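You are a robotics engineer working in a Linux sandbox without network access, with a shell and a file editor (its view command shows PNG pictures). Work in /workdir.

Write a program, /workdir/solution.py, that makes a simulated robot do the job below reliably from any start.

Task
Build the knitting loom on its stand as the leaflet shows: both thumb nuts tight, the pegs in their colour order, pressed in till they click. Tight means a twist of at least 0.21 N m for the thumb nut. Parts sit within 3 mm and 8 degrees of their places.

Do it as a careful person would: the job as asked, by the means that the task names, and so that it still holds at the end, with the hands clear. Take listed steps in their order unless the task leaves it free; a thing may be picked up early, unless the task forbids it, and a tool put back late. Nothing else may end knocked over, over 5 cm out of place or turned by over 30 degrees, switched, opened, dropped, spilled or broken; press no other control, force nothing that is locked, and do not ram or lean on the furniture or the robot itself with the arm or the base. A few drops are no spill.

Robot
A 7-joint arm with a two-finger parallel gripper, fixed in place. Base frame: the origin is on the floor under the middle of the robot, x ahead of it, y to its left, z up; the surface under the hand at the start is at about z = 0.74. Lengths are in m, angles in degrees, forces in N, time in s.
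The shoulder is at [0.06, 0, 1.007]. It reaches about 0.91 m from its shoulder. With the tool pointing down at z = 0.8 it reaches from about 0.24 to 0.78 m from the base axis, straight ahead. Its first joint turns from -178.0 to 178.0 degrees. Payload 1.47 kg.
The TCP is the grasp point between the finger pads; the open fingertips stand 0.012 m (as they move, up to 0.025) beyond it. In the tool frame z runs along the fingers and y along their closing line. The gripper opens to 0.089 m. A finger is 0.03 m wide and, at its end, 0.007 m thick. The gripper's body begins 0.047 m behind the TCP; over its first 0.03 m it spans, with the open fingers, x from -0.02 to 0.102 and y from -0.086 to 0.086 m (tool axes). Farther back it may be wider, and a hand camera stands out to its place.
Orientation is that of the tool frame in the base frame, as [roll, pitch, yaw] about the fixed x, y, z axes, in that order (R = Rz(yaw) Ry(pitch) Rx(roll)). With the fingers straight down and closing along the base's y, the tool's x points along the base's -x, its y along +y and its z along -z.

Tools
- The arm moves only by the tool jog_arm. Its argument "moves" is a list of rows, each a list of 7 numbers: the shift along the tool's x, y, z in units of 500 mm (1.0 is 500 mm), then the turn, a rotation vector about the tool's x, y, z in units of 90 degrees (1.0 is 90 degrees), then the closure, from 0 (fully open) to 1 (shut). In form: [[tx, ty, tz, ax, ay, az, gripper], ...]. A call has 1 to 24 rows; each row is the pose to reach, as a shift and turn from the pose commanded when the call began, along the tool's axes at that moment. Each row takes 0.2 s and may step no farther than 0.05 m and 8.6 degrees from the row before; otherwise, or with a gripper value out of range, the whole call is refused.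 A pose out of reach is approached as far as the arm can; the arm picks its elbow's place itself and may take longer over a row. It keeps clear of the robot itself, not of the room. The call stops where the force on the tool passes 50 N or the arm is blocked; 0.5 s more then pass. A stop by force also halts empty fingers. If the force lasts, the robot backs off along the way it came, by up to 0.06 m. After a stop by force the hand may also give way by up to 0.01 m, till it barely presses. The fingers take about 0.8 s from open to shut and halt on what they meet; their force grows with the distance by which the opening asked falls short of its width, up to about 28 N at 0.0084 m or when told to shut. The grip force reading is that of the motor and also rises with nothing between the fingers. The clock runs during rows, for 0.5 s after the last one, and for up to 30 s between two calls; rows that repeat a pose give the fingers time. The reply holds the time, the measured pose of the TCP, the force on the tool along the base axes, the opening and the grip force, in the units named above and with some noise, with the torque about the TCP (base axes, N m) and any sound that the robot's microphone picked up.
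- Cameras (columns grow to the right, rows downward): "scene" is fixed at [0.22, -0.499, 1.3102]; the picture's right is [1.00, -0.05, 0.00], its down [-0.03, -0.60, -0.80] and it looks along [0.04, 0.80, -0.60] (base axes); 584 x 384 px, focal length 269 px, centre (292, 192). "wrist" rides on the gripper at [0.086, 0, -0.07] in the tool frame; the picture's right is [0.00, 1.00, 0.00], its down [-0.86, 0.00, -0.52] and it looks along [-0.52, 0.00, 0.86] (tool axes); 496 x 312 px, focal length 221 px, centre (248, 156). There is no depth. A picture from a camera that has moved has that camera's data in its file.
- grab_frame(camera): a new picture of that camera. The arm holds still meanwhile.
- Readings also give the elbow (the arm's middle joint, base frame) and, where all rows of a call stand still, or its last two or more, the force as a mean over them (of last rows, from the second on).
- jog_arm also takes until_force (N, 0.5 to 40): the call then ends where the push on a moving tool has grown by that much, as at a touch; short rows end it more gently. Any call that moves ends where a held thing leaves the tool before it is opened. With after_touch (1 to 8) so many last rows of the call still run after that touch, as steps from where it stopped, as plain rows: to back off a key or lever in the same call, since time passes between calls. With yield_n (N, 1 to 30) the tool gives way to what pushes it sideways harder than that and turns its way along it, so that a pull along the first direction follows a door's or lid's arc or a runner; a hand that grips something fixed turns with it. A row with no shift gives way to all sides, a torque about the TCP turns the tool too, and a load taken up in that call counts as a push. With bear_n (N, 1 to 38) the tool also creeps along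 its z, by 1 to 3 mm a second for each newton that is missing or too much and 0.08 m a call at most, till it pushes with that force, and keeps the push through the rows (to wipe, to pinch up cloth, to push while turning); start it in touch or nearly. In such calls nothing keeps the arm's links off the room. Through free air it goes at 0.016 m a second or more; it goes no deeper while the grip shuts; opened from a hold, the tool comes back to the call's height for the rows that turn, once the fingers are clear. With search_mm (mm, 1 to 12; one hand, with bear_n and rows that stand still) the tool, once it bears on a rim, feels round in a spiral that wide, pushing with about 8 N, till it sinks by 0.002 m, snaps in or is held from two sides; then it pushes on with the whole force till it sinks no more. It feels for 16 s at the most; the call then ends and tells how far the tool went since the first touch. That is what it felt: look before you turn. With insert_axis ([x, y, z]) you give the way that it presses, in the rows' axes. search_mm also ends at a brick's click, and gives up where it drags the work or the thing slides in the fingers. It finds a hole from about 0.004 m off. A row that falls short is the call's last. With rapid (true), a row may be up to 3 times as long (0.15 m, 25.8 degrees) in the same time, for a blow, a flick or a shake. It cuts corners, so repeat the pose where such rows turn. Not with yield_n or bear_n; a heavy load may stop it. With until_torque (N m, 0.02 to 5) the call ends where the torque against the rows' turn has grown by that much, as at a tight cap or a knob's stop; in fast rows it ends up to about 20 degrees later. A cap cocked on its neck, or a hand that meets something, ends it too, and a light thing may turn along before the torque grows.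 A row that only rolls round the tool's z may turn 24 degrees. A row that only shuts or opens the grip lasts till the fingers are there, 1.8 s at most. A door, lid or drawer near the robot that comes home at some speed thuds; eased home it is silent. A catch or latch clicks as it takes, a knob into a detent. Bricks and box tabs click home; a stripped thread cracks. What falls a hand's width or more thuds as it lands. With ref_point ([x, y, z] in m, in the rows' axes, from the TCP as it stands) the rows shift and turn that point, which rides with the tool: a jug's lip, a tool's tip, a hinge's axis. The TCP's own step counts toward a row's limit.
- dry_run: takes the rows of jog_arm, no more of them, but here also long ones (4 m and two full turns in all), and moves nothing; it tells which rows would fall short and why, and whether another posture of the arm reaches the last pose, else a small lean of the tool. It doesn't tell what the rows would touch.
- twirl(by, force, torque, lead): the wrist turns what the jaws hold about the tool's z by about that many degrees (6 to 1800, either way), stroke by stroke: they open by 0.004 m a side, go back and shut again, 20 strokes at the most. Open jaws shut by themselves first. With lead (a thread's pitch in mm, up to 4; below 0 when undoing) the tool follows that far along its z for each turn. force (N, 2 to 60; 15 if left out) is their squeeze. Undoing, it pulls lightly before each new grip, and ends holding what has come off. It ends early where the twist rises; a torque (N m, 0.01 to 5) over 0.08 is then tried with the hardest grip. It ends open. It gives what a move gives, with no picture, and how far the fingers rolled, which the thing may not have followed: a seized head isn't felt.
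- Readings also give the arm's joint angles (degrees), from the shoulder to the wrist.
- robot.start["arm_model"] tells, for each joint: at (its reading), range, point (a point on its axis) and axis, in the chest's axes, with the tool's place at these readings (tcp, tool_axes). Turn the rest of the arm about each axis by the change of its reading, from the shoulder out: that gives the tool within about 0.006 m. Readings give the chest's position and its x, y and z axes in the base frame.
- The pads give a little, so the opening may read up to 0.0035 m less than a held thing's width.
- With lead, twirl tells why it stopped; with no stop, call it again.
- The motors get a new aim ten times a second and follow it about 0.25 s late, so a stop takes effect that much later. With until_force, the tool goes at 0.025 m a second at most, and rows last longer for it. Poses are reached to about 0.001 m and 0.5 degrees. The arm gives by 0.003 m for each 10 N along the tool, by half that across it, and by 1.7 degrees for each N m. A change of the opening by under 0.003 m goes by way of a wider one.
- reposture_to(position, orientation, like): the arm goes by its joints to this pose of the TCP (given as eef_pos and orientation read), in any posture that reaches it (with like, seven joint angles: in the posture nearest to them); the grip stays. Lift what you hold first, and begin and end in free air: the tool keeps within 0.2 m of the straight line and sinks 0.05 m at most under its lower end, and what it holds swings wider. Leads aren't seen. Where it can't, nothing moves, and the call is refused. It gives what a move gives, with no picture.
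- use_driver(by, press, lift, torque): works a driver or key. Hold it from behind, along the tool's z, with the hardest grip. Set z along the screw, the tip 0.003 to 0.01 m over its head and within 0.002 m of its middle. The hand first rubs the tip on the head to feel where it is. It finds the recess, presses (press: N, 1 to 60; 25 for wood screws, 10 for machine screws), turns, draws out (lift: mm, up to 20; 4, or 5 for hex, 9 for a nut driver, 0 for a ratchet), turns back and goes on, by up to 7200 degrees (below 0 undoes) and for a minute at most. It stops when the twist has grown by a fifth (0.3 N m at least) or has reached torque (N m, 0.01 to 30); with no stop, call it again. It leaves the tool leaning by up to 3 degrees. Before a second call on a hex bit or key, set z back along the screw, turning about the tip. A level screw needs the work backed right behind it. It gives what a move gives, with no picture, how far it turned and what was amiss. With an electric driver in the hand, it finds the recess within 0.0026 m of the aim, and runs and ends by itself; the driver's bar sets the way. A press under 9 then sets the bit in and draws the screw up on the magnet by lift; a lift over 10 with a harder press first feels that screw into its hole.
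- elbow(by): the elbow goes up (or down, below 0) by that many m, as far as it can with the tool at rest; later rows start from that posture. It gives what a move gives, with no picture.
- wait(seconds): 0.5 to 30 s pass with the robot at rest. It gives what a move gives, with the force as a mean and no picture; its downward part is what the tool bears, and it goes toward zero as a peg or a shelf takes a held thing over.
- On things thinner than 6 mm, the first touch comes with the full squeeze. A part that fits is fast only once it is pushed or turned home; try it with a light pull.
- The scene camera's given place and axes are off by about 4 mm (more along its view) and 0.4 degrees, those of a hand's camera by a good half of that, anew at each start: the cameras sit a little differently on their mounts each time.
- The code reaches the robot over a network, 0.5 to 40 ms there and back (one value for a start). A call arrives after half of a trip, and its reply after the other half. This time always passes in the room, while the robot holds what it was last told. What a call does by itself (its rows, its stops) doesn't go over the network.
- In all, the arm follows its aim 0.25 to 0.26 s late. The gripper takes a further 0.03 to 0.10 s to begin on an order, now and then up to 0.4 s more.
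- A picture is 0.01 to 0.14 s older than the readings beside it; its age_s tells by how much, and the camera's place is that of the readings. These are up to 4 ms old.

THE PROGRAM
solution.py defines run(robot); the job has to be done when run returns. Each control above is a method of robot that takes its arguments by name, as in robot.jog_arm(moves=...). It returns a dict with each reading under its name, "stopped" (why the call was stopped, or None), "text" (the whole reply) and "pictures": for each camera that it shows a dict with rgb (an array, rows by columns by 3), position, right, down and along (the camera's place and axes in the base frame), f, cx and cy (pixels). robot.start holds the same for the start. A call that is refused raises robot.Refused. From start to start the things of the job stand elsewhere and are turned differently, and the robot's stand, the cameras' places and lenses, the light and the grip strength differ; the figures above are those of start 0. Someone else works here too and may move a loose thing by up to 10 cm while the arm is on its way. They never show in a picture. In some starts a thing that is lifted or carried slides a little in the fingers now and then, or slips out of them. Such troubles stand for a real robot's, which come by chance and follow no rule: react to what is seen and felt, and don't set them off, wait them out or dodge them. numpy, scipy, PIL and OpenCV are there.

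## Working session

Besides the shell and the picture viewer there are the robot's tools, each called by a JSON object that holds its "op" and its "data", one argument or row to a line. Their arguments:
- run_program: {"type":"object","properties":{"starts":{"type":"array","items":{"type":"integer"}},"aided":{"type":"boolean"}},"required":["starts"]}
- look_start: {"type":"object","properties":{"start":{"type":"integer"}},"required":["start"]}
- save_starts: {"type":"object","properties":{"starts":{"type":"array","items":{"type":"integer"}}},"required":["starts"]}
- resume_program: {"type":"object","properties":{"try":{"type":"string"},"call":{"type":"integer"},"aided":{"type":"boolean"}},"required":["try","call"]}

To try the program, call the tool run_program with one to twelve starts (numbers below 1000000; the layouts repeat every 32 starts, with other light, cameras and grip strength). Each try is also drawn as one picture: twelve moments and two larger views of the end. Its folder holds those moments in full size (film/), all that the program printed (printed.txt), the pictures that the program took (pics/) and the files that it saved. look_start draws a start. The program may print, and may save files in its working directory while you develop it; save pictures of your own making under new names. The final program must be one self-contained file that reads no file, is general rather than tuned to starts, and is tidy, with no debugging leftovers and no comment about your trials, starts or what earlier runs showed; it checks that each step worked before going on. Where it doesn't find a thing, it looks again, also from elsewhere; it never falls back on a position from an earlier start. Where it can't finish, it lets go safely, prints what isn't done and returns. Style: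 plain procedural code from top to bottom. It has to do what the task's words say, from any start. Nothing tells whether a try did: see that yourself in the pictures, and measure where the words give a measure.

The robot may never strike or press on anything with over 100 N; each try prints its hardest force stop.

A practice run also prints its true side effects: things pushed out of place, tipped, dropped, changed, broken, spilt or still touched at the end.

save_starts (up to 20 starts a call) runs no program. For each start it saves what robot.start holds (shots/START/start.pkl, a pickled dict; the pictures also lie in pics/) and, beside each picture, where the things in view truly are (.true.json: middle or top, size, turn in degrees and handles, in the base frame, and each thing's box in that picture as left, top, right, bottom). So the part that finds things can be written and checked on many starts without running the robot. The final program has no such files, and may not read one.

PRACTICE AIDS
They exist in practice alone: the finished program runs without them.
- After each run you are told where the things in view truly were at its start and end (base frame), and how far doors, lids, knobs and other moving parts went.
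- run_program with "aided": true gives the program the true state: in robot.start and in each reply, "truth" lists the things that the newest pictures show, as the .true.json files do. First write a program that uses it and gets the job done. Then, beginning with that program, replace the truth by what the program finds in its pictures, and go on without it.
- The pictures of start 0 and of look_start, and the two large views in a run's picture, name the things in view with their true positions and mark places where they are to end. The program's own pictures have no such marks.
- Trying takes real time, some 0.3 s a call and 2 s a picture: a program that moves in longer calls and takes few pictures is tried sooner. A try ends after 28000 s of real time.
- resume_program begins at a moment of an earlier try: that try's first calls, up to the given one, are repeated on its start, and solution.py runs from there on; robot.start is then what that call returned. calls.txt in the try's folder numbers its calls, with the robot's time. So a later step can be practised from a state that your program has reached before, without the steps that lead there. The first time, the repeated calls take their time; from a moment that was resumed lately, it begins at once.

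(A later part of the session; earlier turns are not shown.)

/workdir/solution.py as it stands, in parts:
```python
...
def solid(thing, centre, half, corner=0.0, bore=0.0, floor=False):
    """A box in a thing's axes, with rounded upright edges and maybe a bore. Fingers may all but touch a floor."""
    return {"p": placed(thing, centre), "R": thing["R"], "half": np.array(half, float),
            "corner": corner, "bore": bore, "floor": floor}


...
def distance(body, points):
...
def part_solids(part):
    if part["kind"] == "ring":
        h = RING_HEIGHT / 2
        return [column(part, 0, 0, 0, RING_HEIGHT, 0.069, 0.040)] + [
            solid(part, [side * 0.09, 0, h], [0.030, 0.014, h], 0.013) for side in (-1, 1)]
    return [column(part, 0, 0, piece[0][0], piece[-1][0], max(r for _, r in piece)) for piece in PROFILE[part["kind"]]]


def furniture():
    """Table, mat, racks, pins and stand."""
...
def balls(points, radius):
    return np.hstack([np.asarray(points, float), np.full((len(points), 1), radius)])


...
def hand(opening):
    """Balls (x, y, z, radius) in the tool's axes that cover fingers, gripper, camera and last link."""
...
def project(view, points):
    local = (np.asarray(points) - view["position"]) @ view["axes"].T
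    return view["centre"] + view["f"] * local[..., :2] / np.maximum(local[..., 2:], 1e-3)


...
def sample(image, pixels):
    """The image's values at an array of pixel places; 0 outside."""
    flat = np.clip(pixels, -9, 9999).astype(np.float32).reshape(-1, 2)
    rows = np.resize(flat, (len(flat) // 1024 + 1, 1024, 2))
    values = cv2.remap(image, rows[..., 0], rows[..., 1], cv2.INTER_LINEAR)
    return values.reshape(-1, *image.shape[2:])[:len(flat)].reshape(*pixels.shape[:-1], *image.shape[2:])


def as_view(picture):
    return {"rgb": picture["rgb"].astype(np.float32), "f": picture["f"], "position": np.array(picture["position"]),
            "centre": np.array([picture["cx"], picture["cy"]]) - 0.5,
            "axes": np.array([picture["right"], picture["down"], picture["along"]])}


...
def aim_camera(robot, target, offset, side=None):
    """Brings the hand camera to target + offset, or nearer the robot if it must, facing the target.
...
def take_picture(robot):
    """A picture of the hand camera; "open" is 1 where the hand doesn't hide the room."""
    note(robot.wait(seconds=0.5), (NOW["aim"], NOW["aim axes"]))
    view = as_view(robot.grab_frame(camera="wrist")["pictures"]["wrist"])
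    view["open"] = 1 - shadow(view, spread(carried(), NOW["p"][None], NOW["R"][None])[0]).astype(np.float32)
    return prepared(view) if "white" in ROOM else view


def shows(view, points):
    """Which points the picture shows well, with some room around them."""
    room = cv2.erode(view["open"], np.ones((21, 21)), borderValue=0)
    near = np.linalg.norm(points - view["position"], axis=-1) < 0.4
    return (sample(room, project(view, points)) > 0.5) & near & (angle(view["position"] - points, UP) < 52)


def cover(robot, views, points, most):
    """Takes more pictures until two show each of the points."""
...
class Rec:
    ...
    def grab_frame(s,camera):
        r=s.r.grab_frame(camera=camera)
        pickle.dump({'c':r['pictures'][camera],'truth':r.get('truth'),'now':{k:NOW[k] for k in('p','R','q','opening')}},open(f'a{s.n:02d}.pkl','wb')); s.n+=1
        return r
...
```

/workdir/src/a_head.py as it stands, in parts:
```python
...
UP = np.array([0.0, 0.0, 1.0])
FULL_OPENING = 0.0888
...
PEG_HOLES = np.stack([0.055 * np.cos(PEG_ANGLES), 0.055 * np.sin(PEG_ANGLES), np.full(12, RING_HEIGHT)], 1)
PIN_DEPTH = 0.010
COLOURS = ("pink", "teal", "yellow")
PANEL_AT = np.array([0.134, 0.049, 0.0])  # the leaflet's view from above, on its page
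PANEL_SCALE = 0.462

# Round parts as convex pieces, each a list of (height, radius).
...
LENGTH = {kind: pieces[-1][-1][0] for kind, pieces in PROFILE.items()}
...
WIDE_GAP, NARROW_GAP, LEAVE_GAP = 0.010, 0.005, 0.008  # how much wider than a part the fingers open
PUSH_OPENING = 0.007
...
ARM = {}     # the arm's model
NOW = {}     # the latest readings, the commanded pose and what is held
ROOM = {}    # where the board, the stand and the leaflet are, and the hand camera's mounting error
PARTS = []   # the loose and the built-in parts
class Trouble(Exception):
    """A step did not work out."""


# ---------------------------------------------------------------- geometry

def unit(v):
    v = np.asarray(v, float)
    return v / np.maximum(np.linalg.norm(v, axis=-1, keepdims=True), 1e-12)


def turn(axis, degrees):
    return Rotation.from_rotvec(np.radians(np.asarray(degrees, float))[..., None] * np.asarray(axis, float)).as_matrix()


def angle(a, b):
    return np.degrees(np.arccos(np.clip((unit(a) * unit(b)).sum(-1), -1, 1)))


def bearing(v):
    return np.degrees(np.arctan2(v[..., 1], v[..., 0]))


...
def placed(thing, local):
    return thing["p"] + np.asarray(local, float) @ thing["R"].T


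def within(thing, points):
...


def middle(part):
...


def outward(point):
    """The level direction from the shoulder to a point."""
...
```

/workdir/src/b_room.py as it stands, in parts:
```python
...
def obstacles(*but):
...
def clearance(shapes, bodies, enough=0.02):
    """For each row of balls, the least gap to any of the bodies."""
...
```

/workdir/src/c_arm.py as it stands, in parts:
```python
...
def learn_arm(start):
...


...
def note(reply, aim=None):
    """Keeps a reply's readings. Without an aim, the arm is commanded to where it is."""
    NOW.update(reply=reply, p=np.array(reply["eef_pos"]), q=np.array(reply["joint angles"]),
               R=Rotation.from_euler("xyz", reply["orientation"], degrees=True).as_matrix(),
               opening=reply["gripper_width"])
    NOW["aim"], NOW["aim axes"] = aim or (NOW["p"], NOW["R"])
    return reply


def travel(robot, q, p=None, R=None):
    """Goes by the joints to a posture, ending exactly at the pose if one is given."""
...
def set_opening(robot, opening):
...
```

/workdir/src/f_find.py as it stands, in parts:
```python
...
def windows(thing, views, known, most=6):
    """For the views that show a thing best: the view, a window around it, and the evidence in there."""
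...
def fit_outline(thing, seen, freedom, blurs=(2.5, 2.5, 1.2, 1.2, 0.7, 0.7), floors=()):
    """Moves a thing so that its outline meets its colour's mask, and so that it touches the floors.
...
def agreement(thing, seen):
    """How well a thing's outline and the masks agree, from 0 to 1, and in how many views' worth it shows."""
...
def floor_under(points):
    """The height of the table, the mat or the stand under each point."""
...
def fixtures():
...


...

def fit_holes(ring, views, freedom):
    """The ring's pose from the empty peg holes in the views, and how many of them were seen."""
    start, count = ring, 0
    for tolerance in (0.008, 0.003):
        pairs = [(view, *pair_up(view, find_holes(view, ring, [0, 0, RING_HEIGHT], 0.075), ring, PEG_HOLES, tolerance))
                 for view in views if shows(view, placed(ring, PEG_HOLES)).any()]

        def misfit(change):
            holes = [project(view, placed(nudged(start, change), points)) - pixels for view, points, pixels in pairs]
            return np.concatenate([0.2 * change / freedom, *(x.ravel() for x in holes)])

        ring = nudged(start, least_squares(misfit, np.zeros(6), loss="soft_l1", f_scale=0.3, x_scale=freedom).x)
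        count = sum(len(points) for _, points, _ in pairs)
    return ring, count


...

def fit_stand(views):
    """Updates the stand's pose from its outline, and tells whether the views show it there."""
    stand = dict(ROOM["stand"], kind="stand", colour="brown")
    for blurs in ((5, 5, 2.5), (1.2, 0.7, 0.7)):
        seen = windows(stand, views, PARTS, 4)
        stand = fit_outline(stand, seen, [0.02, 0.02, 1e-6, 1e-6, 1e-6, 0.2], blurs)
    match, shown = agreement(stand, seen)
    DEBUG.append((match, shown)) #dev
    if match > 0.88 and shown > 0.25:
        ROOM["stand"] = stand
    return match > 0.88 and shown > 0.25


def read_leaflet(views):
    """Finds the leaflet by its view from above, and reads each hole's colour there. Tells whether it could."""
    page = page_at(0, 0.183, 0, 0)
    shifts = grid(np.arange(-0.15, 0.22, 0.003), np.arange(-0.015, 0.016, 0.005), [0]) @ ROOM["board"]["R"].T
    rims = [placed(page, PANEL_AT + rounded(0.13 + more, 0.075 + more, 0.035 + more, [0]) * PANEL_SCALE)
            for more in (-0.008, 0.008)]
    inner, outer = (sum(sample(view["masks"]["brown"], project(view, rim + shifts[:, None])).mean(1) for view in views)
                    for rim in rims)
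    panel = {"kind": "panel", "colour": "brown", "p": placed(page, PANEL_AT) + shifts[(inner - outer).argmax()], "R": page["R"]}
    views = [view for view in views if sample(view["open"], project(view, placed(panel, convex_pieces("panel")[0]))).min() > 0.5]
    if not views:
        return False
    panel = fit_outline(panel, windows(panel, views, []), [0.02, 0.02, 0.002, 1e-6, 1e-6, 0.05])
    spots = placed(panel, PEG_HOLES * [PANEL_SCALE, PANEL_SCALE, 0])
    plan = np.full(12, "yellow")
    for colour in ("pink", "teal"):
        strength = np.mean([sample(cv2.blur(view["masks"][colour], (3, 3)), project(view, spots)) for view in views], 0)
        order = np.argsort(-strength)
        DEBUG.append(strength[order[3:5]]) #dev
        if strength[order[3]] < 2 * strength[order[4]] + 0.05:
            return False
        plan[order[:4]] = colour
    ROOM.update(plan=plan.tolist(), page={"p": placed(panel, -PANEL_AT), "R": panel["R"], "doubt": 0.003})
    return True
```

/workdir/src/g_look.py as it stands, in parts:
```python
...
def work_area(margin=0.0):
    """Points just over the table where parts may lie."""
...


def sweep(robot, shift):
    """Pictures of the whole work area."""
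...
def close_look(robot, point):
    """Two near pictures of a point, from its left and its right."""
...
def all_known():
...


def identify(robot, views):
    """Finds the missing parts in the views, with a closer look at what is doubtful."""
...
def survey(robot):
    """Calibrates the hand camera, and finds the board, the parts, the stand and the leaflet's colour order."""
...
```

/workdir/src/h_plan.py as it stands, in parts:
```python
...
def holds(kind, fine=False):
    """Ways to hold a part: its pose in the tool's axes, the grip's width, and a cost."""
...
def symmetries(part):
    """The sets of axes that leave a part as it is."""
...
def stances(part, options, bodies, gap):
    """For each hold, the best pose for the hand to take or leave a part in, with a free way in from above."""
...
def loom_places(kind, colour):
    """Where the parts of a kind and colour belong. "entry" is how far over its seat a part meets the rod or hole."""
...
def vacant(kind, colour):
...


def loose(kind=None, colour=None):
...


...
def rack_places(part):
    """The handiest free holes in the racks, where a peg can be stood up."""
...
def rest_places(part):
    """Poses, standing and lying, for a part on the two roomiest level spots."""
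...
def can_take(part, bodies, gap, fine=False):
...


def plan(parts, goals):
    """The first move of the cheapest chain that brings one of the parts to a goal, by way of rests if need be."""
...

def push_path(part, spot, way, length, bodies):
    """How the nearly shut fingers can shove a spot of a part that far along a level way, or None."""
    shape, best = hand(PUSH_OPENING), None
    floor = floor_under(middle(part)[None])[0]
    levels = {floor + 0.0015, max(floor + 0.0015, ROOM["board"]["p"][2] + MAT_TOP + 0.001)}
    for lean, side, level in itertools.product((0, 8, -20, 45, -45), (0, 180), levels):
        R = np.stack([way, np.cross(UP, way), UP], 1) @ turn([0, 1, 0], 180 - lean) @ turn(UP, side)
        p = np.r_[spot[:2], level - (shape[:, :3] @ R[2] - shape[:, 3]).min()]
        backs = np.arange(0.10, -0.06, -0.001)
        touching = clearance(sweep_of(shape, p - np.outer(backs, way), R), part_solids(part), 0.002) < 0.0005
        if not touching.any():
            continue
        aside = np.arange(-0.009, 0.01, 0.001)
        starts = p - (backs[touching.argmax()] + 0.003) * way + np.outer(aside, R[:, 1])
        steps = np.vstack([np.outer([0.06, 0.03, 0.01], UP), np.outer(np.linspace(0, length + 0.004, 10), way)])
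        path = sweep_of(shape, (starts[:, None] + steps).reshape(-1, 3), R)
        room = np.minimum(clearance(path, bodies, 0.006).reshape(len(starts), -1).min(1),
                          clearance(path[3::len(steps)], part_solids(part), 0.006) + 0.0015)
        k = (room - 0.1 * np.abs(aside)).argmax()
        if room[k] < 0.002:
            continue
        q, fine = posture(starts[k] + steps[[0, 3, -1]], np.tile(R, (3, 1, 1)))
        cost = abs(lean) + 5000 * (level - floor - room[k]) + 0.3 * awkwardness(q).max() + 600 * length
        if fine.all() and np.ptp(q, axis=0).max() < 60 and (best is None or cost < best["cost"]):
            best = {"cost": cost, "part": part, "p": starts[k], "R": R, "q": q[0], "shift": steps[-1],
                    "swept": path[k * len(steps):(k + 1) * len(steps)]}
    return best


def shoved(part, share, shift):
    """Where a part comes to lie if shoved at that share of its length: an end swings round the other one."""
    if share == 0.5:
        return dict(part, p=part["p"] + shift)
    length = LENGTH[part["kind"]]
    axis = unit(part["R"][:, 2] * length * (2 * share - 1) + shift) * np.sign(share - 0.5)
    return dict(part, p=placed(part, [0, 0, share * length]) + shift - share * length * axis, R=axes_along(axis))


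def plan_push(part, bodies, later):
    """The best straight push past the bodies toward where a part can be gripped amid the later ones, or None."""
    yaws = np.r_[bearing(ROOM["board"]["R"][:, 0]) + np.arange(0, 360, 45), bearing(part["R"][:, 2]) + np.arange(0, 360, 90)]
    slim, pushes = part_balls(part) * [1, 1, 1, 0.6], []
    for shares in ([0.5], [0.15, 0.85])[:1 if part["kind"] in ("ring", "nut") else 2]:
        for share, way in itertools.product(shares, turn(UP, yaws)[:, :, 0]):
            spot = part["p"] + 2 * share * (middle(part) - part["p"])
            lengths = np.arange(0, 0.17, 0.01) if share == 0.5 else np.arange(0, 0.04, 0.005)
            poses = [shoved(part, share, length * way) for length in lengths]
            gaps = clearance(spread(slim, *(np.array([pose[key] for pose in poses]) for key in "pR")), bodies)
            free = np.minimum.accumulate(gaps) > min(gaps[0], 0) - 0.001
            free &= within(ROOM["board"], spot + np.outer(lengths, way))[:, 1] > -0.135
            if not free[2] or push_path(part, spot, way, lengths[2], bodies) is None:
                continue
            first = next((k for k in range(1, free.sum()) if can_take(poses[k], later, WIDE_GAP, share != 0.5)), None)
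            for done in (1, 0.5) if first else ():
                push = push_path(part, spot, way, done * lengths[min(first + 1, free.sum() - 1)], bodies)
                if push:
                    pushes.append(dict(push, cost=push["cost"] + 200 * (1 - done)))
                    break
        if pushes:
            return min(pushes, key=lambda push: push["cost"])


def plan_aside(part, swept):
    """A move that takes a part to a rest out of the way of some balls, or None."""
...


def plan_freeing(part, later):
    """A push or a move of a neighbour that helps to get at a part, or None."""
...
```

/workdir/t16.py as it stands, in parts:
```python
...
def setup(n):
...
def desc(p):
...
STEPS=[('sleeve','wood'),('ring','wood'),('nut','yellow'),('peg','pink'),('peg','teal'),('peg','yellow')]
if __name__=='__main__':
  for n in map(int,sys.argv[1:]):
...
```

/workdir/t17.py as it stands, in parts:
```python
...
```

```bash
cd /workdir && export OMP_NUM_THREADS=1; cat > t18.py <<'E'
exec(open('t16.py').read().split("if __name__")[0])
setup(12); p=[p for p in PARTS if abs(within(ROOM['board'],middle(p))[0]-.194)<.002][0]
print(within(ROOM['board'],ROOM['stand']['p']),within(ROOM['board'],p['p']),[desc(q) for q in PARTS if np.linalg.norm(middle(q)-middle(p))<.16])
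way=ROOM['board']['R'][:,0]; B=obstacles(*PARTS)
src=open('src/h_plan.py').read(); a=src.index('def push_path'); b=src.index('def shoved')
exec(src[a:b].replace("        if room[k] < 0.002:","        print(lean,side,within(ROOM['board'],starts[k]),room[k],clearance(path[k*13:k*13+13],bodies).round(4))\n        if room[k] < 0.002:"))
print(push_path(p,middle(p),way,.02,B) is None)
E
python3 t18.py
```

```text
[0.0018 0.0503 0.0269] [0.1715 0.0705 0.0161] ['tpeg(0.175,0.124,0.016 r0.72 t86 az138)', 'wsleeve(0.104,0.154,0.028 r0.73 t0 az107)', 'ypeg(0.194,0.065,0.016 r0.68 t90 az-14)', 'ypeg(0.285,0.057,0.016 r0.71 t89 az-6)']
0 0 [0.1533 0.0687 0.0352] 0.0013359087442042297 [0.02   0.0186 0.0024 0.0024 0.0016 0.0014 0.0014 0.0014 0.0014 0.0014 0.0014 0.0014 0.0013]
0 180 [0.1533 0.0687 0.0352] 0.00032967539328879886 [0.02   0.0186 0.0024 0.0003 0.0008 0.0014 0.0014 0.0014 0.0014 0.0014 0.0014 0.0014 0.0014]
8 0 [0.1493 0.0557 0.037 ] -0.0056516979550722685 [ 0.0185  0.0115  0.0002 -0.0057 -0.0036 -0.0029 -0.0042 -0.0042 -0.0042 -0.0042 -0.0042 -0.0042 -0.0042]
8 180 [0.1493 0.0567 0.037 ] -0.006116387392923427 [ 0.0183  0.0117 -0.0002 -0.0061 -0.0048 -0.0057 -0.0061 -0.0061 -0.0061 -0.0061 -0.006  -0.0053 -0.0043]
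-20 0 [0.1593 0.0647 0.0388] 0.004390414991038491 [0.02   0.0198 0.0068 0.005  0.005  0.0048 0.0048 0.0048 0.0048 0.0048 0.0048 0.0048 0.0048]
-20 180 [0.1593 0.0647 0.0388] 0.004390414991038491 [0.02   0.0198 0.0068 0.005  0.005  0.0048 0.0048 0.0048 0.0048 0.0048 0.0048 0.0048 0.0048]
45 0 [0.1573 0.0557 0.0416] -0.026733394876650367 [ 0.0076 -0.0185 -0.0227 -0.0227 -0.0218 -0.0234 -0.0247 -0.0257 -0.0264 -0.0267 -0.0266 -0.0261 -0.0253]
45 180 [0.1543 0.0557 0.0386] -0.026717126089196002 [ 0.0037 -0.0216 -0.0232 -0.0232 -0.0228 -0.0216 -0.0232 -0.0245 -0.0256 -0.0264 -0.0267 -0.0267 -0.0262]
-45 0 [0.1673 0.0657 0.0386] 0.0036081252852997914 [0.02   0.02   0.0076 0.0046 0.0046 0.0044 0.0044 0.0044 0.0044 0.0044 0.0044 0.0044 0.0044]
-45 180 [0.0913 0.0647 0.0416] -0.011899936741444208 [-0.0074 -0.0105 -0.0105 -0.0119 -0.0119 -0.0119 -0.0119 -0.0119 -0.0119 -0.0119 -0.0119 -0.0119 -0.0119]
False
```

```bash
cd /workdir && export OMP_NUM_THREADS=1; sed -i 's/itertools.product((0, 8, -20, 45, -45), (0, 180), levels)/itertools.product((0, 8, -8, -20, 45, -45), (0, 180), levels)/; s/for done in (1, 0.5) if first/for done in (1, 0.6, 0.3) if first/' src/h_plan.py
python3 t17.py 12 &
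python3 - <<'E'
s=open('src/f_find.py').read()
a=s.index('def fit_stand(views):'); b=s.index('def read_leaflet(')
s=s[:a]+'''def fit_stand(views, freedom=0.02):
    """The stand's pose from its outline, how well that matches, and in how many views' worth it shows."""
    stand = dict(ROOM["stand"], kind="stand", colour="brown")
    for blurs in ((5, 5, 2.5), (1.2, 0.7, 0.7)):
        seen = windows(stand, views, PARTS, 4)
        stand = fit_outline(stand, seen, [freedom, freedom, 1e-6, 1e-6, 1e-6, 10 * freedom], blurs)
    return stand, *agreement(stand, seen)


'''+s[b:]
s=s.replace('''def fit_holes(ring, views, freedom):''','''def fit_holes(ring, views, freedom):''')
s=s.replace('''                 for view in views if shows(view, placed(ring, PEG_HOLES)).any()]''','''                 for view in views if ring_in_sight(view, ring)]''')
s=s.replace('''def fit_holes(ring, views, freedom):''','''def ring_in_sight(view, ring):
    holes = placed(ring, PEG_HOLES)
    return (sample(view["open"], project(view, holes)) * (np.linalg.norm(holes - view["position"], axis=1) < 0.4)).any()


def fit_holes(ring, views, freedom):''')
open('src/f_find.py','w').write(s)

s=open('src/g_look.py').read()
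s=s.replace('''    fit_stand(views)
    identify(robot, views)
    ROOM["stand seen"] = fit_stand(views) #dev

''','''    stand, match, _ = fit_stand(views)
    if match > 0.8:
        ROOM["stand"] = stand
    identify(robot, views)
    search(robot, None)


def forget(part):
    PARTS[:] = [other for other in PARTS if other is not part]


def others_than(part):
    return fixtures() + [other for other in PARTS if other is not part]


def review(views):
    """Forgets the loose parts that the views should show but don't."""
    for part in loose():
        telling = [view for view in views if shows(view, middle(part)[None])[0]]
        match, shown = agreement(part, windows(part, telling, others_than(part)))
        if shown > 0.7 and match < (0.5 if part["kind"] == "ring" else 0.25):
            log("gone", desc(part), match, shown) #dev
            forget(part)


def search(robot, near):
    """Looks for what is missing: at a point, around it, and then all over the table."""
    views, area = [], work_area(0.1)
    for stage in range(0 if near is not None else 2, 4):
        if all_known():
            return
        if NOW["opening"] > 0.005:
            set_opening(robot, 0.0)
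        if stage == 0:
            views += close_look(robot, near)
        elif stage == 1:
            cover(robot, views, area[np.linalg.norm((area - near)[:, :2], axis=1) < 0.13], 6)
        elif stage == 2:
            views = sweep(robot, 0.02 * UP - 0.02 * outward(ROOM["board"]["p"]))
        else:
            cover(robot, views, area, 10)
        review(views)
        identify(robot, views)
        log("search", stage, len(views), len(PARTS)) #dev


def move_loom(stand):
    """Takes the stand to be at a new pose, with all that is built on it."""
    old = ROOM["stand"]
    for part in PARTS:
        if part["built"]:
            part.update(p=placed(stand, within(old, part["p"])), R=stand["R"] @ old["R"].T @ part["R"])
    ROOM["stand"] = stand


def track_ring(views, freedom):
    """Corrects the built-in ring's pose, and its pegs', from the empty holes. Tells how many were seen."""
    ring = next(part for part in PARTS if part["kind"] == "ring")
    seen, count = fit_holes(ring, views, np.array([freedom, freedom, 0.0002, 0.001, 0.001, 5 * freedom]))
    log("ring", count, (seen["p"] - ring["p"]) * 1000, bearing(seen["R"][:, 0]) - bearing(ring["R"][:, 0])) #dev
    for part in PARTS:
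        if part["built"] and part["kind"] == "peg":
            part["p"] = placed(seen, within(ring, part["p"]))
    ring.update(p=seen["p"], R=seen["R"])
    return count


def locate_loom(robot):
    """Measures where the stand is now, and the ring on it. Gives the pictures."""
    for attempt in range(3):
        stand, views = ROOM["stand"], []
        for side in (-1, 1):
            aim_camera(robot, placed(stand, [0, 0, 0.02]), stand["R"] @ [0.035 * side, -0.04, 0.24 + 0.03 * attempt],
                       stand["R"][:, 1])
            views.append(take_picture(robot))
        seen, match, shown = fit_stand(views)
        log("stand", (seen["p"] - stand["p"]) * 1000, bearing(seen["R"][:, 0]) - bearing(stand["R"][:, 0]), match, shown) #dev
        if match > 0.88 and shown > 0.4:
            move_loom(seen)
            if not vacant("ring", "wood"):
                track_ring(views, 0.002)
            return views
        scene = as_view(robot.grab_frame(camera="scene")["pictures"]["scene"])
        move_loom(next(filter(None, map(find_stand_roughly, [scene, *views])), seen))
    raise Trouble("the stand can't be made out")

''')
open('src/g_look.py','w').write(s)
s=open('src/a_head.py').read()
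s=s.replace("PIN_DEPTH = 0.010\n","PIN_DEPTH = 0.010\nTHREAD_LENGTH = 0.0073\nTHREAD_PITCH = 1.25  # mm\nNUT_TORQUE = 0.3  # N m\n")
s=s.replace('''PANEL_AT =''','''STEPS = [("sleeve", "wood"), ("ring", "wood"), ("nut", "yellow")] + [("peg", colour) for colour in COLOURS]
PANEL_AT =''')
open('src/a_head.py','w').write(s)
s=open('src/c_arm.py').read()
s=s.replace('''    NOW["aim"], NOW["aim axes"] = aim or (NOW["p"], NOW["R"])
''','''    NOW["aim"], NOW["aim axes"] = aim or (NOW["p"], NOW["R"])
    NOW["clicked"] = NOW.get("clicked") or "snap" in reply["text"] or "click" in reply["text"]
''')
s=s.rstrip()+'''


def servo(robot, p):
    """Makes up for what the arm falls short of a near point by."""
    for _ in range(4):
        error = p - NOW["p"]
        if np.linalg.norm(error * [1, 1, 0.7]) < 0.0006:
            return
        move(robot, NOW["aim"] + 0.7 * error)


'''
open('src/c_arm.py','w').write(s)
E
cat > src/i_do.py <<'E'
# ---------------------------------------------------------------- handling

def swing(a, b):
    """The least turn that takes direction a to b."""
    return turn(unit(np.cross(a, b)), angle(a, b))


def confirm(robot, part):
    """Checks in a new picture that a part is still in its place, and refines that place."""
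    view = take_picture(robot)
    review([view])
    if part["kind"] == "ring":
        fitted, count = fit_holes(part, [view], np.array([0.003, 0.003, 0.0003, 0.003, 0.003, 0.03]))
        there = count >= 3 and agreement(fitted, windows(fitted, [view], others_than(part)))[0] > 0.7
    else:
        seen = windows(part, [view], others_than(part))
        fitted = fit_outline(part, seen, [0.001, 0.001, 1e-5, 1e-4, 1e-4, 0.03], (2.5, 1.2, 0.7, 0.7))
        match, shown = agreement(fitted, seen)
        there = match > 0.5 or shown < 0.3
        log("confirm", desc(part), (middle(fitted) - middle(part)) * 1000, angle(fitted["R"][:, 2], part["R"][:, 2]), match, shown) #dev
    shift = middle(fitted) - middle(part)
    if not there or np.linalg.norm(shift) > 0.003 or angle(fitted["R"][:, 2], part["R"][:, 2]) > 8:
        forget(part)
    if not all_known() and len(PARTS) < NOW["known"]:
        raise Trouble("a part is no longer where it was")
    if not part.get("entry"):
        part["p"] = part["p"] + shift / 2


def in_hand():
    """The held part's pose in the base frame."""
    held = NOW["held"]
    return dict(held["part"], p=NOW["p"] + NOW["R"] @ held["p"], R=NOW["R"] @ held["R"])


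def check_grip():
    held = NOW["held"]
    if not held["width"] - 0.0045 < NOW["opening"] < held["span"] + 0.002:
        raise Trouble(f"the {held['part']['kind']} isn't in the grip")


def take(robot, part, stance):
    """Grips a part and lifts it."""
    hold, way = stance["hold"], stance["way"]
    set_opening(robot, stance["opening"])
    travel(robot, stance["q"], stance["p"] + way, stance["R"])
    planned = middle(part)
    confirm(robot, part)
    p = stance["p"] + middle(part) - planned
    if stance["opening"] - hold["span"] < WIDE_GAP - 0.001:
        servo(robot, p + way)
    if not move(robot, NOW["aim"] + p + 0.003 * unit(way) - stance["p"] - way, until_force=6):
        st("blocked") #dev
        move(robot, p + way, stance["R"])
        forget(part)
        raise Trouble(f"the fingers were stopped on the way to a {part['kind']}")
    move(robot, NOW["aim"] - 0.003 * unit(way), step=0.001, until_force=6)
    servo(robot, p)
    st("at", p) #dev
    set_opening(robot, 0.0)
    st("shut", p) #dev
    tool = {"p": NOW["p"], "R": NOW["R"]}
    centre, R = within(tool, middle(part)), hold["R"]
    if part["kind"] != "ring":
        axis = part["R"][:, 2] @ tool["R"]
        axis = axis * np.sign(axis @ R[:, 2])
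        R = R if hold["span"] == LENGTH[part["kind"]] else swing(R[:, 2], axis * [1, 0, 1]) @ R
    centre[1] = middle(dict(hold, kind=part["kind"]))[1]
    NOW["held"] = dict(hold, part=part, R=R, p=centre - middle({"kind": part["kind"], "p": 0, "R": R}))
    check_grip()
    move(robot, NOW["aim"] + way, step=0.02)
    check_grip()


def see_held(view, floor=None):
    """Corrects the held part's pose from a picture; floor is the height of what it stands on, if it does."""
    held, tool = NOW["held"], {"p": NOW["p"], "R": NOW["R"]}
    part = dict(held["part"], p=held["p"], R=held["R"])
    view = dict(view, position=within(tool, view["position"]), axes=view["axes"] @ tool["R"], open=np.ones_like(view["open"]))
    if part["kind"] == "ring":
        fitted, count = fit_holes(part, [view], np.array([0.003, 0.001, 0.003, 0.02, 0.05, 0.03]))
        good = count >= 4
    else:
        behind = [dict(other, p=within(tool, other["p"]), R=tool["R"].T @ other["R"]) for other in others_than(held["part"])]
        level = {"p": within(tool, np.r_[NOW["p"][:2], floor or 0]), "R": tool["R"].T}
        floors = [solid(level, [0, 0, -0.1], [0.3, 0.3, 0.1])] if floor else []
        seen = windows(part, [view], behind)
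        fitted = fit_outline(part, seen, [0.0005, 0.0003, 0.0005, 0.01, 0.01, 0.01], (2.5, 2.5, 1.2, 0.7, 0.7), floors)
        count = agreement(part, seen)[0], *agreement(fitted, seen)
        good = count[1] > 0.6 and count[2] > 0.4
    log("held", count, (fitted["p"] - part["p"]) * 1000, angle(fitted["R"][:, 2], part["R"][:, 2])) #dev
    if good and (part["kind"] == "ring" or floor):
        held.update(p=fitted["p"], R=fitted["R"])


def pose_for(goal, R):
    """The tool's pose, with axes near R, that puts the held part at a goal."""
    held = NOW["held"]
    if goal["kind"] == "ring":
        R = max(symmetries(goal) @ held["R"].T, key=lambda axes: np.trace(axes.T @ R))
    else:
        R = swing(R @ held["R"][:, 2], goal["R"][:, 2] * np.sign(goal["R"][:, 2] @ R @ held["R"][:, 2])) @ R
    return middle(goal) - R @ middle(dict(held, kind=goal["kind"])), R


def hover_over(robot, goal):
    """Carries the held part over a goal and looks at both. Gives the stance and the goal as it is now."""
    for attempt in range(3):
        for gap in (LEAVE_GAP, NARROW_GAP):
            stance = stances(goal, [NOW["held"]], obstacles(NOW["held"]["part"]), gap)[0]
            if "hold" in stance:
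                break
        else:
            raise Trouble(f"the {goal['kind']} can't be put there in this grip")
        travel(robot, stance["q"], stance["p"] + stance["way"], stance["R"])
        view = take_picture(robot)
        check_grip()
        see_held(view)
        if not goal["built"]:
            return stance, goal
        stand, match, shown = fit_stand([view], 0.001)
        off = np.linalg.norm(placed(stand, within(ROOM["stand"], goal["p"])) - goal["p"])
        log("hover stand", off * 1000, match, shown) #dev
        if attempt > 0 or shown < 0.1 or (match > 0.8 and off < 0.003):
            if goal["kind"] == "peg":
                track_ring([view], 0.001)
            return stance, loom_places(goal["kind"], goal["colour"])[goal["number"]]
        locate_loom(robot)
        goal = loom_places(goal["kind"], goal["colour"])[goal["number"]]


def above(goal):
    """How far the held part is over its seat."""
    return middle(in_hand())[2] - middle(goal)[2]


def enter(robot, goal, axes):
    """Lowers the held part onto its rod or into its hole, trying all round if it stands on the rim."""
    entry, pressed = goal["entry"], goal["built"] and goal["kind"] == "peg"
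    offsets = np.vstack([np.zeros((2, 3)), 0.0018 * turn(UP, [0, 180, 60, 240, 120, 300])[:, 0]])
    for k, offset in enumerate(offsets):
        p, R = pose_for(goal, axes)
        p = p + offset + (entry + 0.003) * UP
        if not move(robot, p, R, until_force=5):
            st("early", p) #dev
            see_held(take_picture(robot), goal["p"][2] + entry)
            move(robot, NOW["aim"] + 0.006 * UP)
            continue
        servo(robot, p)
        st("over", p) #dev
        move(robot, NOW["aim"] - 0.011 * UP, step=0.001, until_force=6 if pressed else 4)
        st("down", p, entry - above(goal)) #dev
        check_grip()
        if entry - above(goal) > (0.003 if pressed else 0.0045):
            return
        if k in (0, 3):
            view = take_picture(robot)
            see_held(view, goal["p"][2] + entry)
        move(robot, NOW["aim"] + 0.005 * UP)
    raise Trouble(f"the {goal['kind']} doesn't go in")


def lower(robot, goal, rest):
    """Lets the held part down till it bears, which it should do that far over its seat."""
    for _ in range(3):
        if above(goal) - rest > 0.006:
            move(robot, NOW["aim"] - (above(goal) - rest - 0.004) * UP, until_force=8)
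        move(robot, NOW["aim"] - np.clip(above(goal) - rest + 0.003, 0.002, 0.01) * UP, step=0.001, until_force=4)
        st("lower", None, above(goal) - rest) #dev
        check_grip()
        if above(goal) - rest < 0.0025:
            return
        p, R = pose_for(goal, NOW["R"])
        move(robot, np.r_[p[:2], NOW["p"][2] + 0.002], R, yield_n=3)
    raise Trouble(f"the {goal['kind']} sticks on its way down")


def press_home(robot, goal):
    for force in (14, 24):
        move(robot, NOW["aim"] - (above(goal) + 0.0004 * force) * UP, step=0.001, until_force=force)
        st("press", None, above(goal)) #dev
        if NOW["clicked"]:
            return
    raise Trouble("the peg doesn't click in")


def put(robot, goal):
    """Brings the held part to a goal, lets go of it there and lifts the hand."""
    part = NOW["held"]["part"]
    stance, goal = hover_over(robot, goal)
    top, NOW["clicked"] = NOW["aim"][2], False
    try:
        if goal["entry"]:
            enter(robot, goal, stance["R"])
        else:
            p, R = pose_for(goal, stance["R"])
            move(robot, p + 0.005 * UP, R, until_force=5)
        if goal["built"] and goal["kind"] == "peg":
            press_home(robot, goal)
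        else:
            lower(robot, goal, THREAD_LENGTH if goal["built"] and goal["kind"] == "nut" else 0)
        if NOW["reply"]["ft_force"][2] > 5:
            move(robot, NOW["aim"] + 0.0002 * NOW["reply"]["ft_force"][2] * UP)
        part.update(p=goal["p"], R=goal["R"], built=goal["built"], entry=goal["entry"])
        set_opening(robot, stance["opening"])
        st("open") #dev
        NOW["held"] = None
    finally:
        move(robot, np.r_[NOW["aim"][:2], top], step=0.03)
    if not goal["entry"]:
        forget(part)
        search(robot, middle(goal))


def push(robot, shove):
    """Shoves a part along, and finds it again."""
    part = shove["part"]
    set_opening(robot, PUSH_OPENING)
    travel(robot, shove["q"], shove["p"] + 0.06 * UP, shove["R"])
    confirm(robot, dict(part, entry=1) if False else part)
    move(robot, shove["p"] + 0.018 * UP, until_force=5)
    servo(robot, shove["p"] + 0.018 * UP)
    if move(robot, NOW["aim"] - 0.018 * UP, step=0.003, until_force=5):
        servo(robot, shove["p"])
        st("plough", shove["p"]) #dev
        move(robot, NOW["aim"] + shove["shift"], step=0.004, until_force=7)
        st("pushed", shove["p"] + shove["shift"]) #dev
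        move(robot, NOW["aim"] - 0.003 * unit(shove["shift"]))
    move(robot, NOW["aim"] + 0.06 * UP)
    forget(part)
    search(robot, middle(part) + shove["shift"])


def tighten(robot, nut):
    """Runs a nut down its thread until the twist is there."""
    start = dict(nut, p=nut["p"] + THREAD_LENGTH * UP, rise=0.02)
    stance = stances(start, holds("nut")[:1], obstacles(nut), LEAVE_GAP)[0]
    if "hold" not in stance:
        raise Trouble("the nut is out of reach")
    set_opening(robot, stance["opening"])
    travel(robot, stance["q"], stance["p"] + stance["way"], stance["R"])
    move(robot, stance["p"], until_force=6)
    servo(robot, stance["p"])
    for _ in range(4):
        reply = note(robot.twirl(by=900, lead=THREAD_PITCH, torque=NUT_TORQUE, force=30))
        st("twirl", stance["p"]) #dev
        NOW["grip"] = 1 - NOW["opening"] / FULL_OPENING
        nut["tight"] = "rose to the torque" in reply["text"]
        if nut["tight"]:
            break
    move(robot, NOW["aim"] + 0.025 * UP - 0.001 * outward(nut["p"]))
    if not nut["tight"]:
        raise Trouble("the nut doesn't come tight")


def empty_hand(robot):
    """Puts down whatever the hand still holds, and looks for it if it is lost."""
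    if NOW["held"] is None:
        return
    part, where = NOW["held"]["part"], middle(in_hand())
    if NOW["opening"] > 0.004:
        move(robot, NOW["aim"] + 0.03 * UP)
        for goal in rest_places(part) + rack_places(part):
            try:
                check_grip()
                return put(robot, goal)
            except Trouble:
                continue
        where = middle(in_hand())
        move(robot, NOW["aim"] - (where[2] - ROOM["board"]["p"][2]) * UP, step=0.004, until_force=4)
    set_opening(robot, NOW["held"]["span"] + LEAVE_GAP)
    NOW["held"] = None
    move(robot, np.r_[NOW["aim"][:2], max(NOW["aim"][2], ROOM["board"]["p"][2] + 0.1)])
    forget(part)
    search(robot, np.r_[where[:2], floor_under(where[None])[0] + 0.01])


E
cat > src/j_run.py <<'E'
# ---------------------------------------------------------------- the job

def amid_frame(part):
    """What stands around a part by the time it is needed, loose parts aside."""
    count = {"sleeve": 0, "ring": 1}.get(part["kind"], 3)
    frame = [place for step in STEPS[:count] for place in vacant(*step)]
    return obstacles(*loose()) + [body for place in frame for body in part_solids(place)]


def plan_clearing():
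    """A move that must be made before the frame goes up: off the stand, or out of a corner. None if there is none."""
    stand = furniture()[3]
    for part in loose():
        later = amid_frame(part)
        on_stand = distance(stand, middle(part)[None] * [1, 1, 0] + stand["p"][2] * UP)[0] < 0
        if not on_stand and (part.get("free") is part["p"] or can_take(part, later, WIDE_GAP)
                             or can_take(part, later, NARROW_GAP, True)):
            part["free"] = part["p"]
            continue
        move = plan_aside(part, balls([stand["p"]], 0.01)[None]) or plan_freeing(part, obstacles(*loose()) if on_stand else later)
        if move:
            return move


def plan_step(kind, colour):
    parts = loose(kind, colour)
    move = plan(parts, vacant(kind, colour))
    for part in parts:
        move = move or plan_freeing(part, obstacles(*loose()))
    return move


def advance(robot):
    """Makes the next move of the job. Tells whether there was one left."""
    slack = [part for part in PARTS if part["built"] and part["kind"] == "nut" and not part.get("tight")]
    if slack:
        tighten(robot, slack[0])
        return True
    step = next((step for step in STEPS if vacant(*step)), None)
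    if step is None:
        return False
    if not loose(*step):
        search(robot, None)
        if not loose(*step):
            raise GiveUp(f"a {step[1]} {step[0]} is nowhere to be found")
    move = plan_clearing() if len(vacant(*STEPS[0])) == 2 else None
    if move is None and (step[0] != "peg" or len(vacant(*STEPS[3])) == 4):
        locate_loom(robot)
    move = move or plan_step(*step)
    if move is None:
        for part in loose(*step):
            forget(part)
            search(robot, middle(part))
        raise Trouble(f"there is no way to grip a {step[1]} {step[0]}")
    logmove(move) #dev
    NOW.update(known=len(PARTS), target=middle(move["part"]))
    if "shift" in move:
        push(robot, move)
    else:
        take(robot, move["part"], move["take"])
        put(robot, move["goal"])
    return True


def run(robot):
    robot = Rec(robot) #dev
    learn_arm(robot.start)
    NOW.update(held=None, grip=0.0, target=None)
    note(robot.start)
    troubles = 0
    try:
        survey(robot)
        for _ in range(120):
            dump(robot) #dev
            try:
                if not advance(robot):
                    break
            except Trouble as trouble:
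                log("TROUBLE", trouble) #dev
                troubles += 1
                empty_hand(robot)
                if troubles > 15:
                    raise GiveUp(trouble)
                if len(PARTS) < NOW.get("known", 0):
                    search(robot, NOW["target"])
        locate_loom(robot)
    except (Trouble, GiveUp) as trouble:
        print("Stopped:", trouble)
    print("troubles", troubles) #dev
E
python3 - <<'E'
s=open('/workdir/src/a_head.py').read()
s=s.replace('''    """A step did not work out."""
''','''    """A step did not work out."""


class GiveUp(Exception):
    """The job can't be finished."""
''')
open('/workdir/src/a_head.py','w').write(s)
E
cat > src/z_dev.py <<'E'


import pickle, time, os
np.set_printoptions(suppress=True,linewidth=200,precision=4,legacy='1.25')
T0=time.time()
def fmt(a):
    if isinstance(a,np.ndarray): return str(a.round(4 if np.abs(a).max()<1.2 and a.size==3 and np.abs(a).min()>0.74 else 2))
    if isinstance(a,(float,np.floating)): return f'{a:.2f}'
    if isinstance(a,tuple): return '('+' '.join(map(fmt,a))+')'
    return str(a)
def log(*a):
    with open('log.txt','a') as f: print(f"{NOW['reply']['time_s']:.0f}s c{Rec.calls} a{Rec.n-1}",*map(fmt,a),file=f)
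def desc(p):
    b=within(ROOM['board'],middle(p)); return f"{p['colour'][0]}{p['kind']}({b[0]:.3f},{b[1]:.3f},{b[2]:.3f} t{angle(p['R'][:,2],UP):.0f} az{bearing(p['R'][:,2]@ROOM['board']['R']):.0f})"
def st(tag,p=None,d=None):
    r=NOW['reply']; extra=[l[:150] for l in r['text'].split('\n') if l.split(':')[0] not in('time_s','eef_pos','orientation','ft_force','moment','gripper_width','grip_force','joint angles','elbow','chest position','chest axes','mean force') and 'joints allow' not in l and 'truth' not in l]
    log(' ',tag,'' if p is None else ((NOW['p']-p)*1000).round(1),'' if d is None else f'd={d*1000:.1f}','F',r['ft_force'],'w',r['gripper_width'],*extra)
def logmove(m):
    if 'shift' in m: log('PUSH',desc(m['part']),m['shift']@ROOM['board']['R']*1000,round(angle(m['R'][:,2],-UP)),f'real {time.time()-T0:.0f}')
    else: h=m['take']['hold']; log('MOVE',desc(m['part']),'lean',h['lean'],'w',round(h['width']*1000),'open',round(m['take']['opening']*1000),'->',desc(m['goal']),'built' if m['goal']['built'] else 'rest',round(m['cost']),f'real {time.time()-T0:.0f}')
def dump(robot):
    pickle.dump((ARM,ROOM,PARTS,{k:v for k,v in NOW.items() if k!='reply'}),open(f's{Rec.calls:04d}.pkl','wb'))
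class Rec:
    n=0; calls=0
    def __init__(s,r): s.r=r; s.start=r.start; s.Refused=r.Refused; pickle.dump(r.start,open('start.pkl','wb'))
    def __getattr__(s,k):
        def call(**a):
            Rec.calls+=1; r=getattr(s.r,k)(**a)
            if k=='grab_frame' and a['camera']=='wrist':
                pickle.dump({'c':r['pictures']['wrist'],'truth':r.get('truth'),'now':{k:NOW[k] for k in('p','R','q','opening','held')},'parts':PARTS,'room':ROOM},open(f'a{Rec.n:02d}.pkl','wb')); Rec.n+=1
            return r
        return call
E
sed -i 's/confirm(robot, dict(part, entry=1) if False else part)/confirm(robot, part)/' src/i_do.py
cat > build.sh <<'E'
cd /workdir; cat src/*.py > solution.py; python3 -m pyflakes solution.py 2>/dev/null | head; python3 -c "import ast;ast.parse(open('solution.py').read())"
E
sh build.sh; wait
```

```text
12 ypeg(0.194,0.065,0.016 r0.68 t90 az-14) aside ypeg(0.285,0.057,0.016 r0.71 t89 az-6) ypeg(-0.420,-0.110,0.007 r0.57 t90 az-54) 19s
12 ypeg(0.194,0.065,0.016 r0.68 t90 az-14) push True [0.094 0.    0.   ] lean 8 [0.156 0.066 0.037] 75 2s
```

```bash
cd /workdir && ls && wc -l src/*.py && cat build.sh
```

```text
build.sh
dev.py
dir.txt
fake.py
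geo.py
k_arm.py
k_find0.py
k_see.py
k_t.py
lay
lib0.py
mkstate.py
mont.py
old
pics
runs
shots
solution.py
src
start0
t1.py
t10.py
t11.py
t12.py
t13.py
t14.py
t15.py
t16.py
t17.py
t18.py
t2.py
t3.py
t4.py
t5.py
t6.py
t7.py
t8.py
t9.py
tab.py
tab2.py
tmp
v
  133 src/a_head.py
  129 src/b_room.py
  169 src/c_arm.py
  127 src/d_cam.py
   86 src/e_cal.py
  368 src/f_find.py
  172 src/g_look.py
  294 src/h_plan.py
  277 src/i_do.py
   89 src/j_run.py
   32 src/z_dev.py
 1876 total
cd /workdir; cat src/*.py > solution.py; python3 -m pyflakes solution.py 2>/dev/null | head; python3 -c "import ast;ast.parse(open('solution.py').read())"
```

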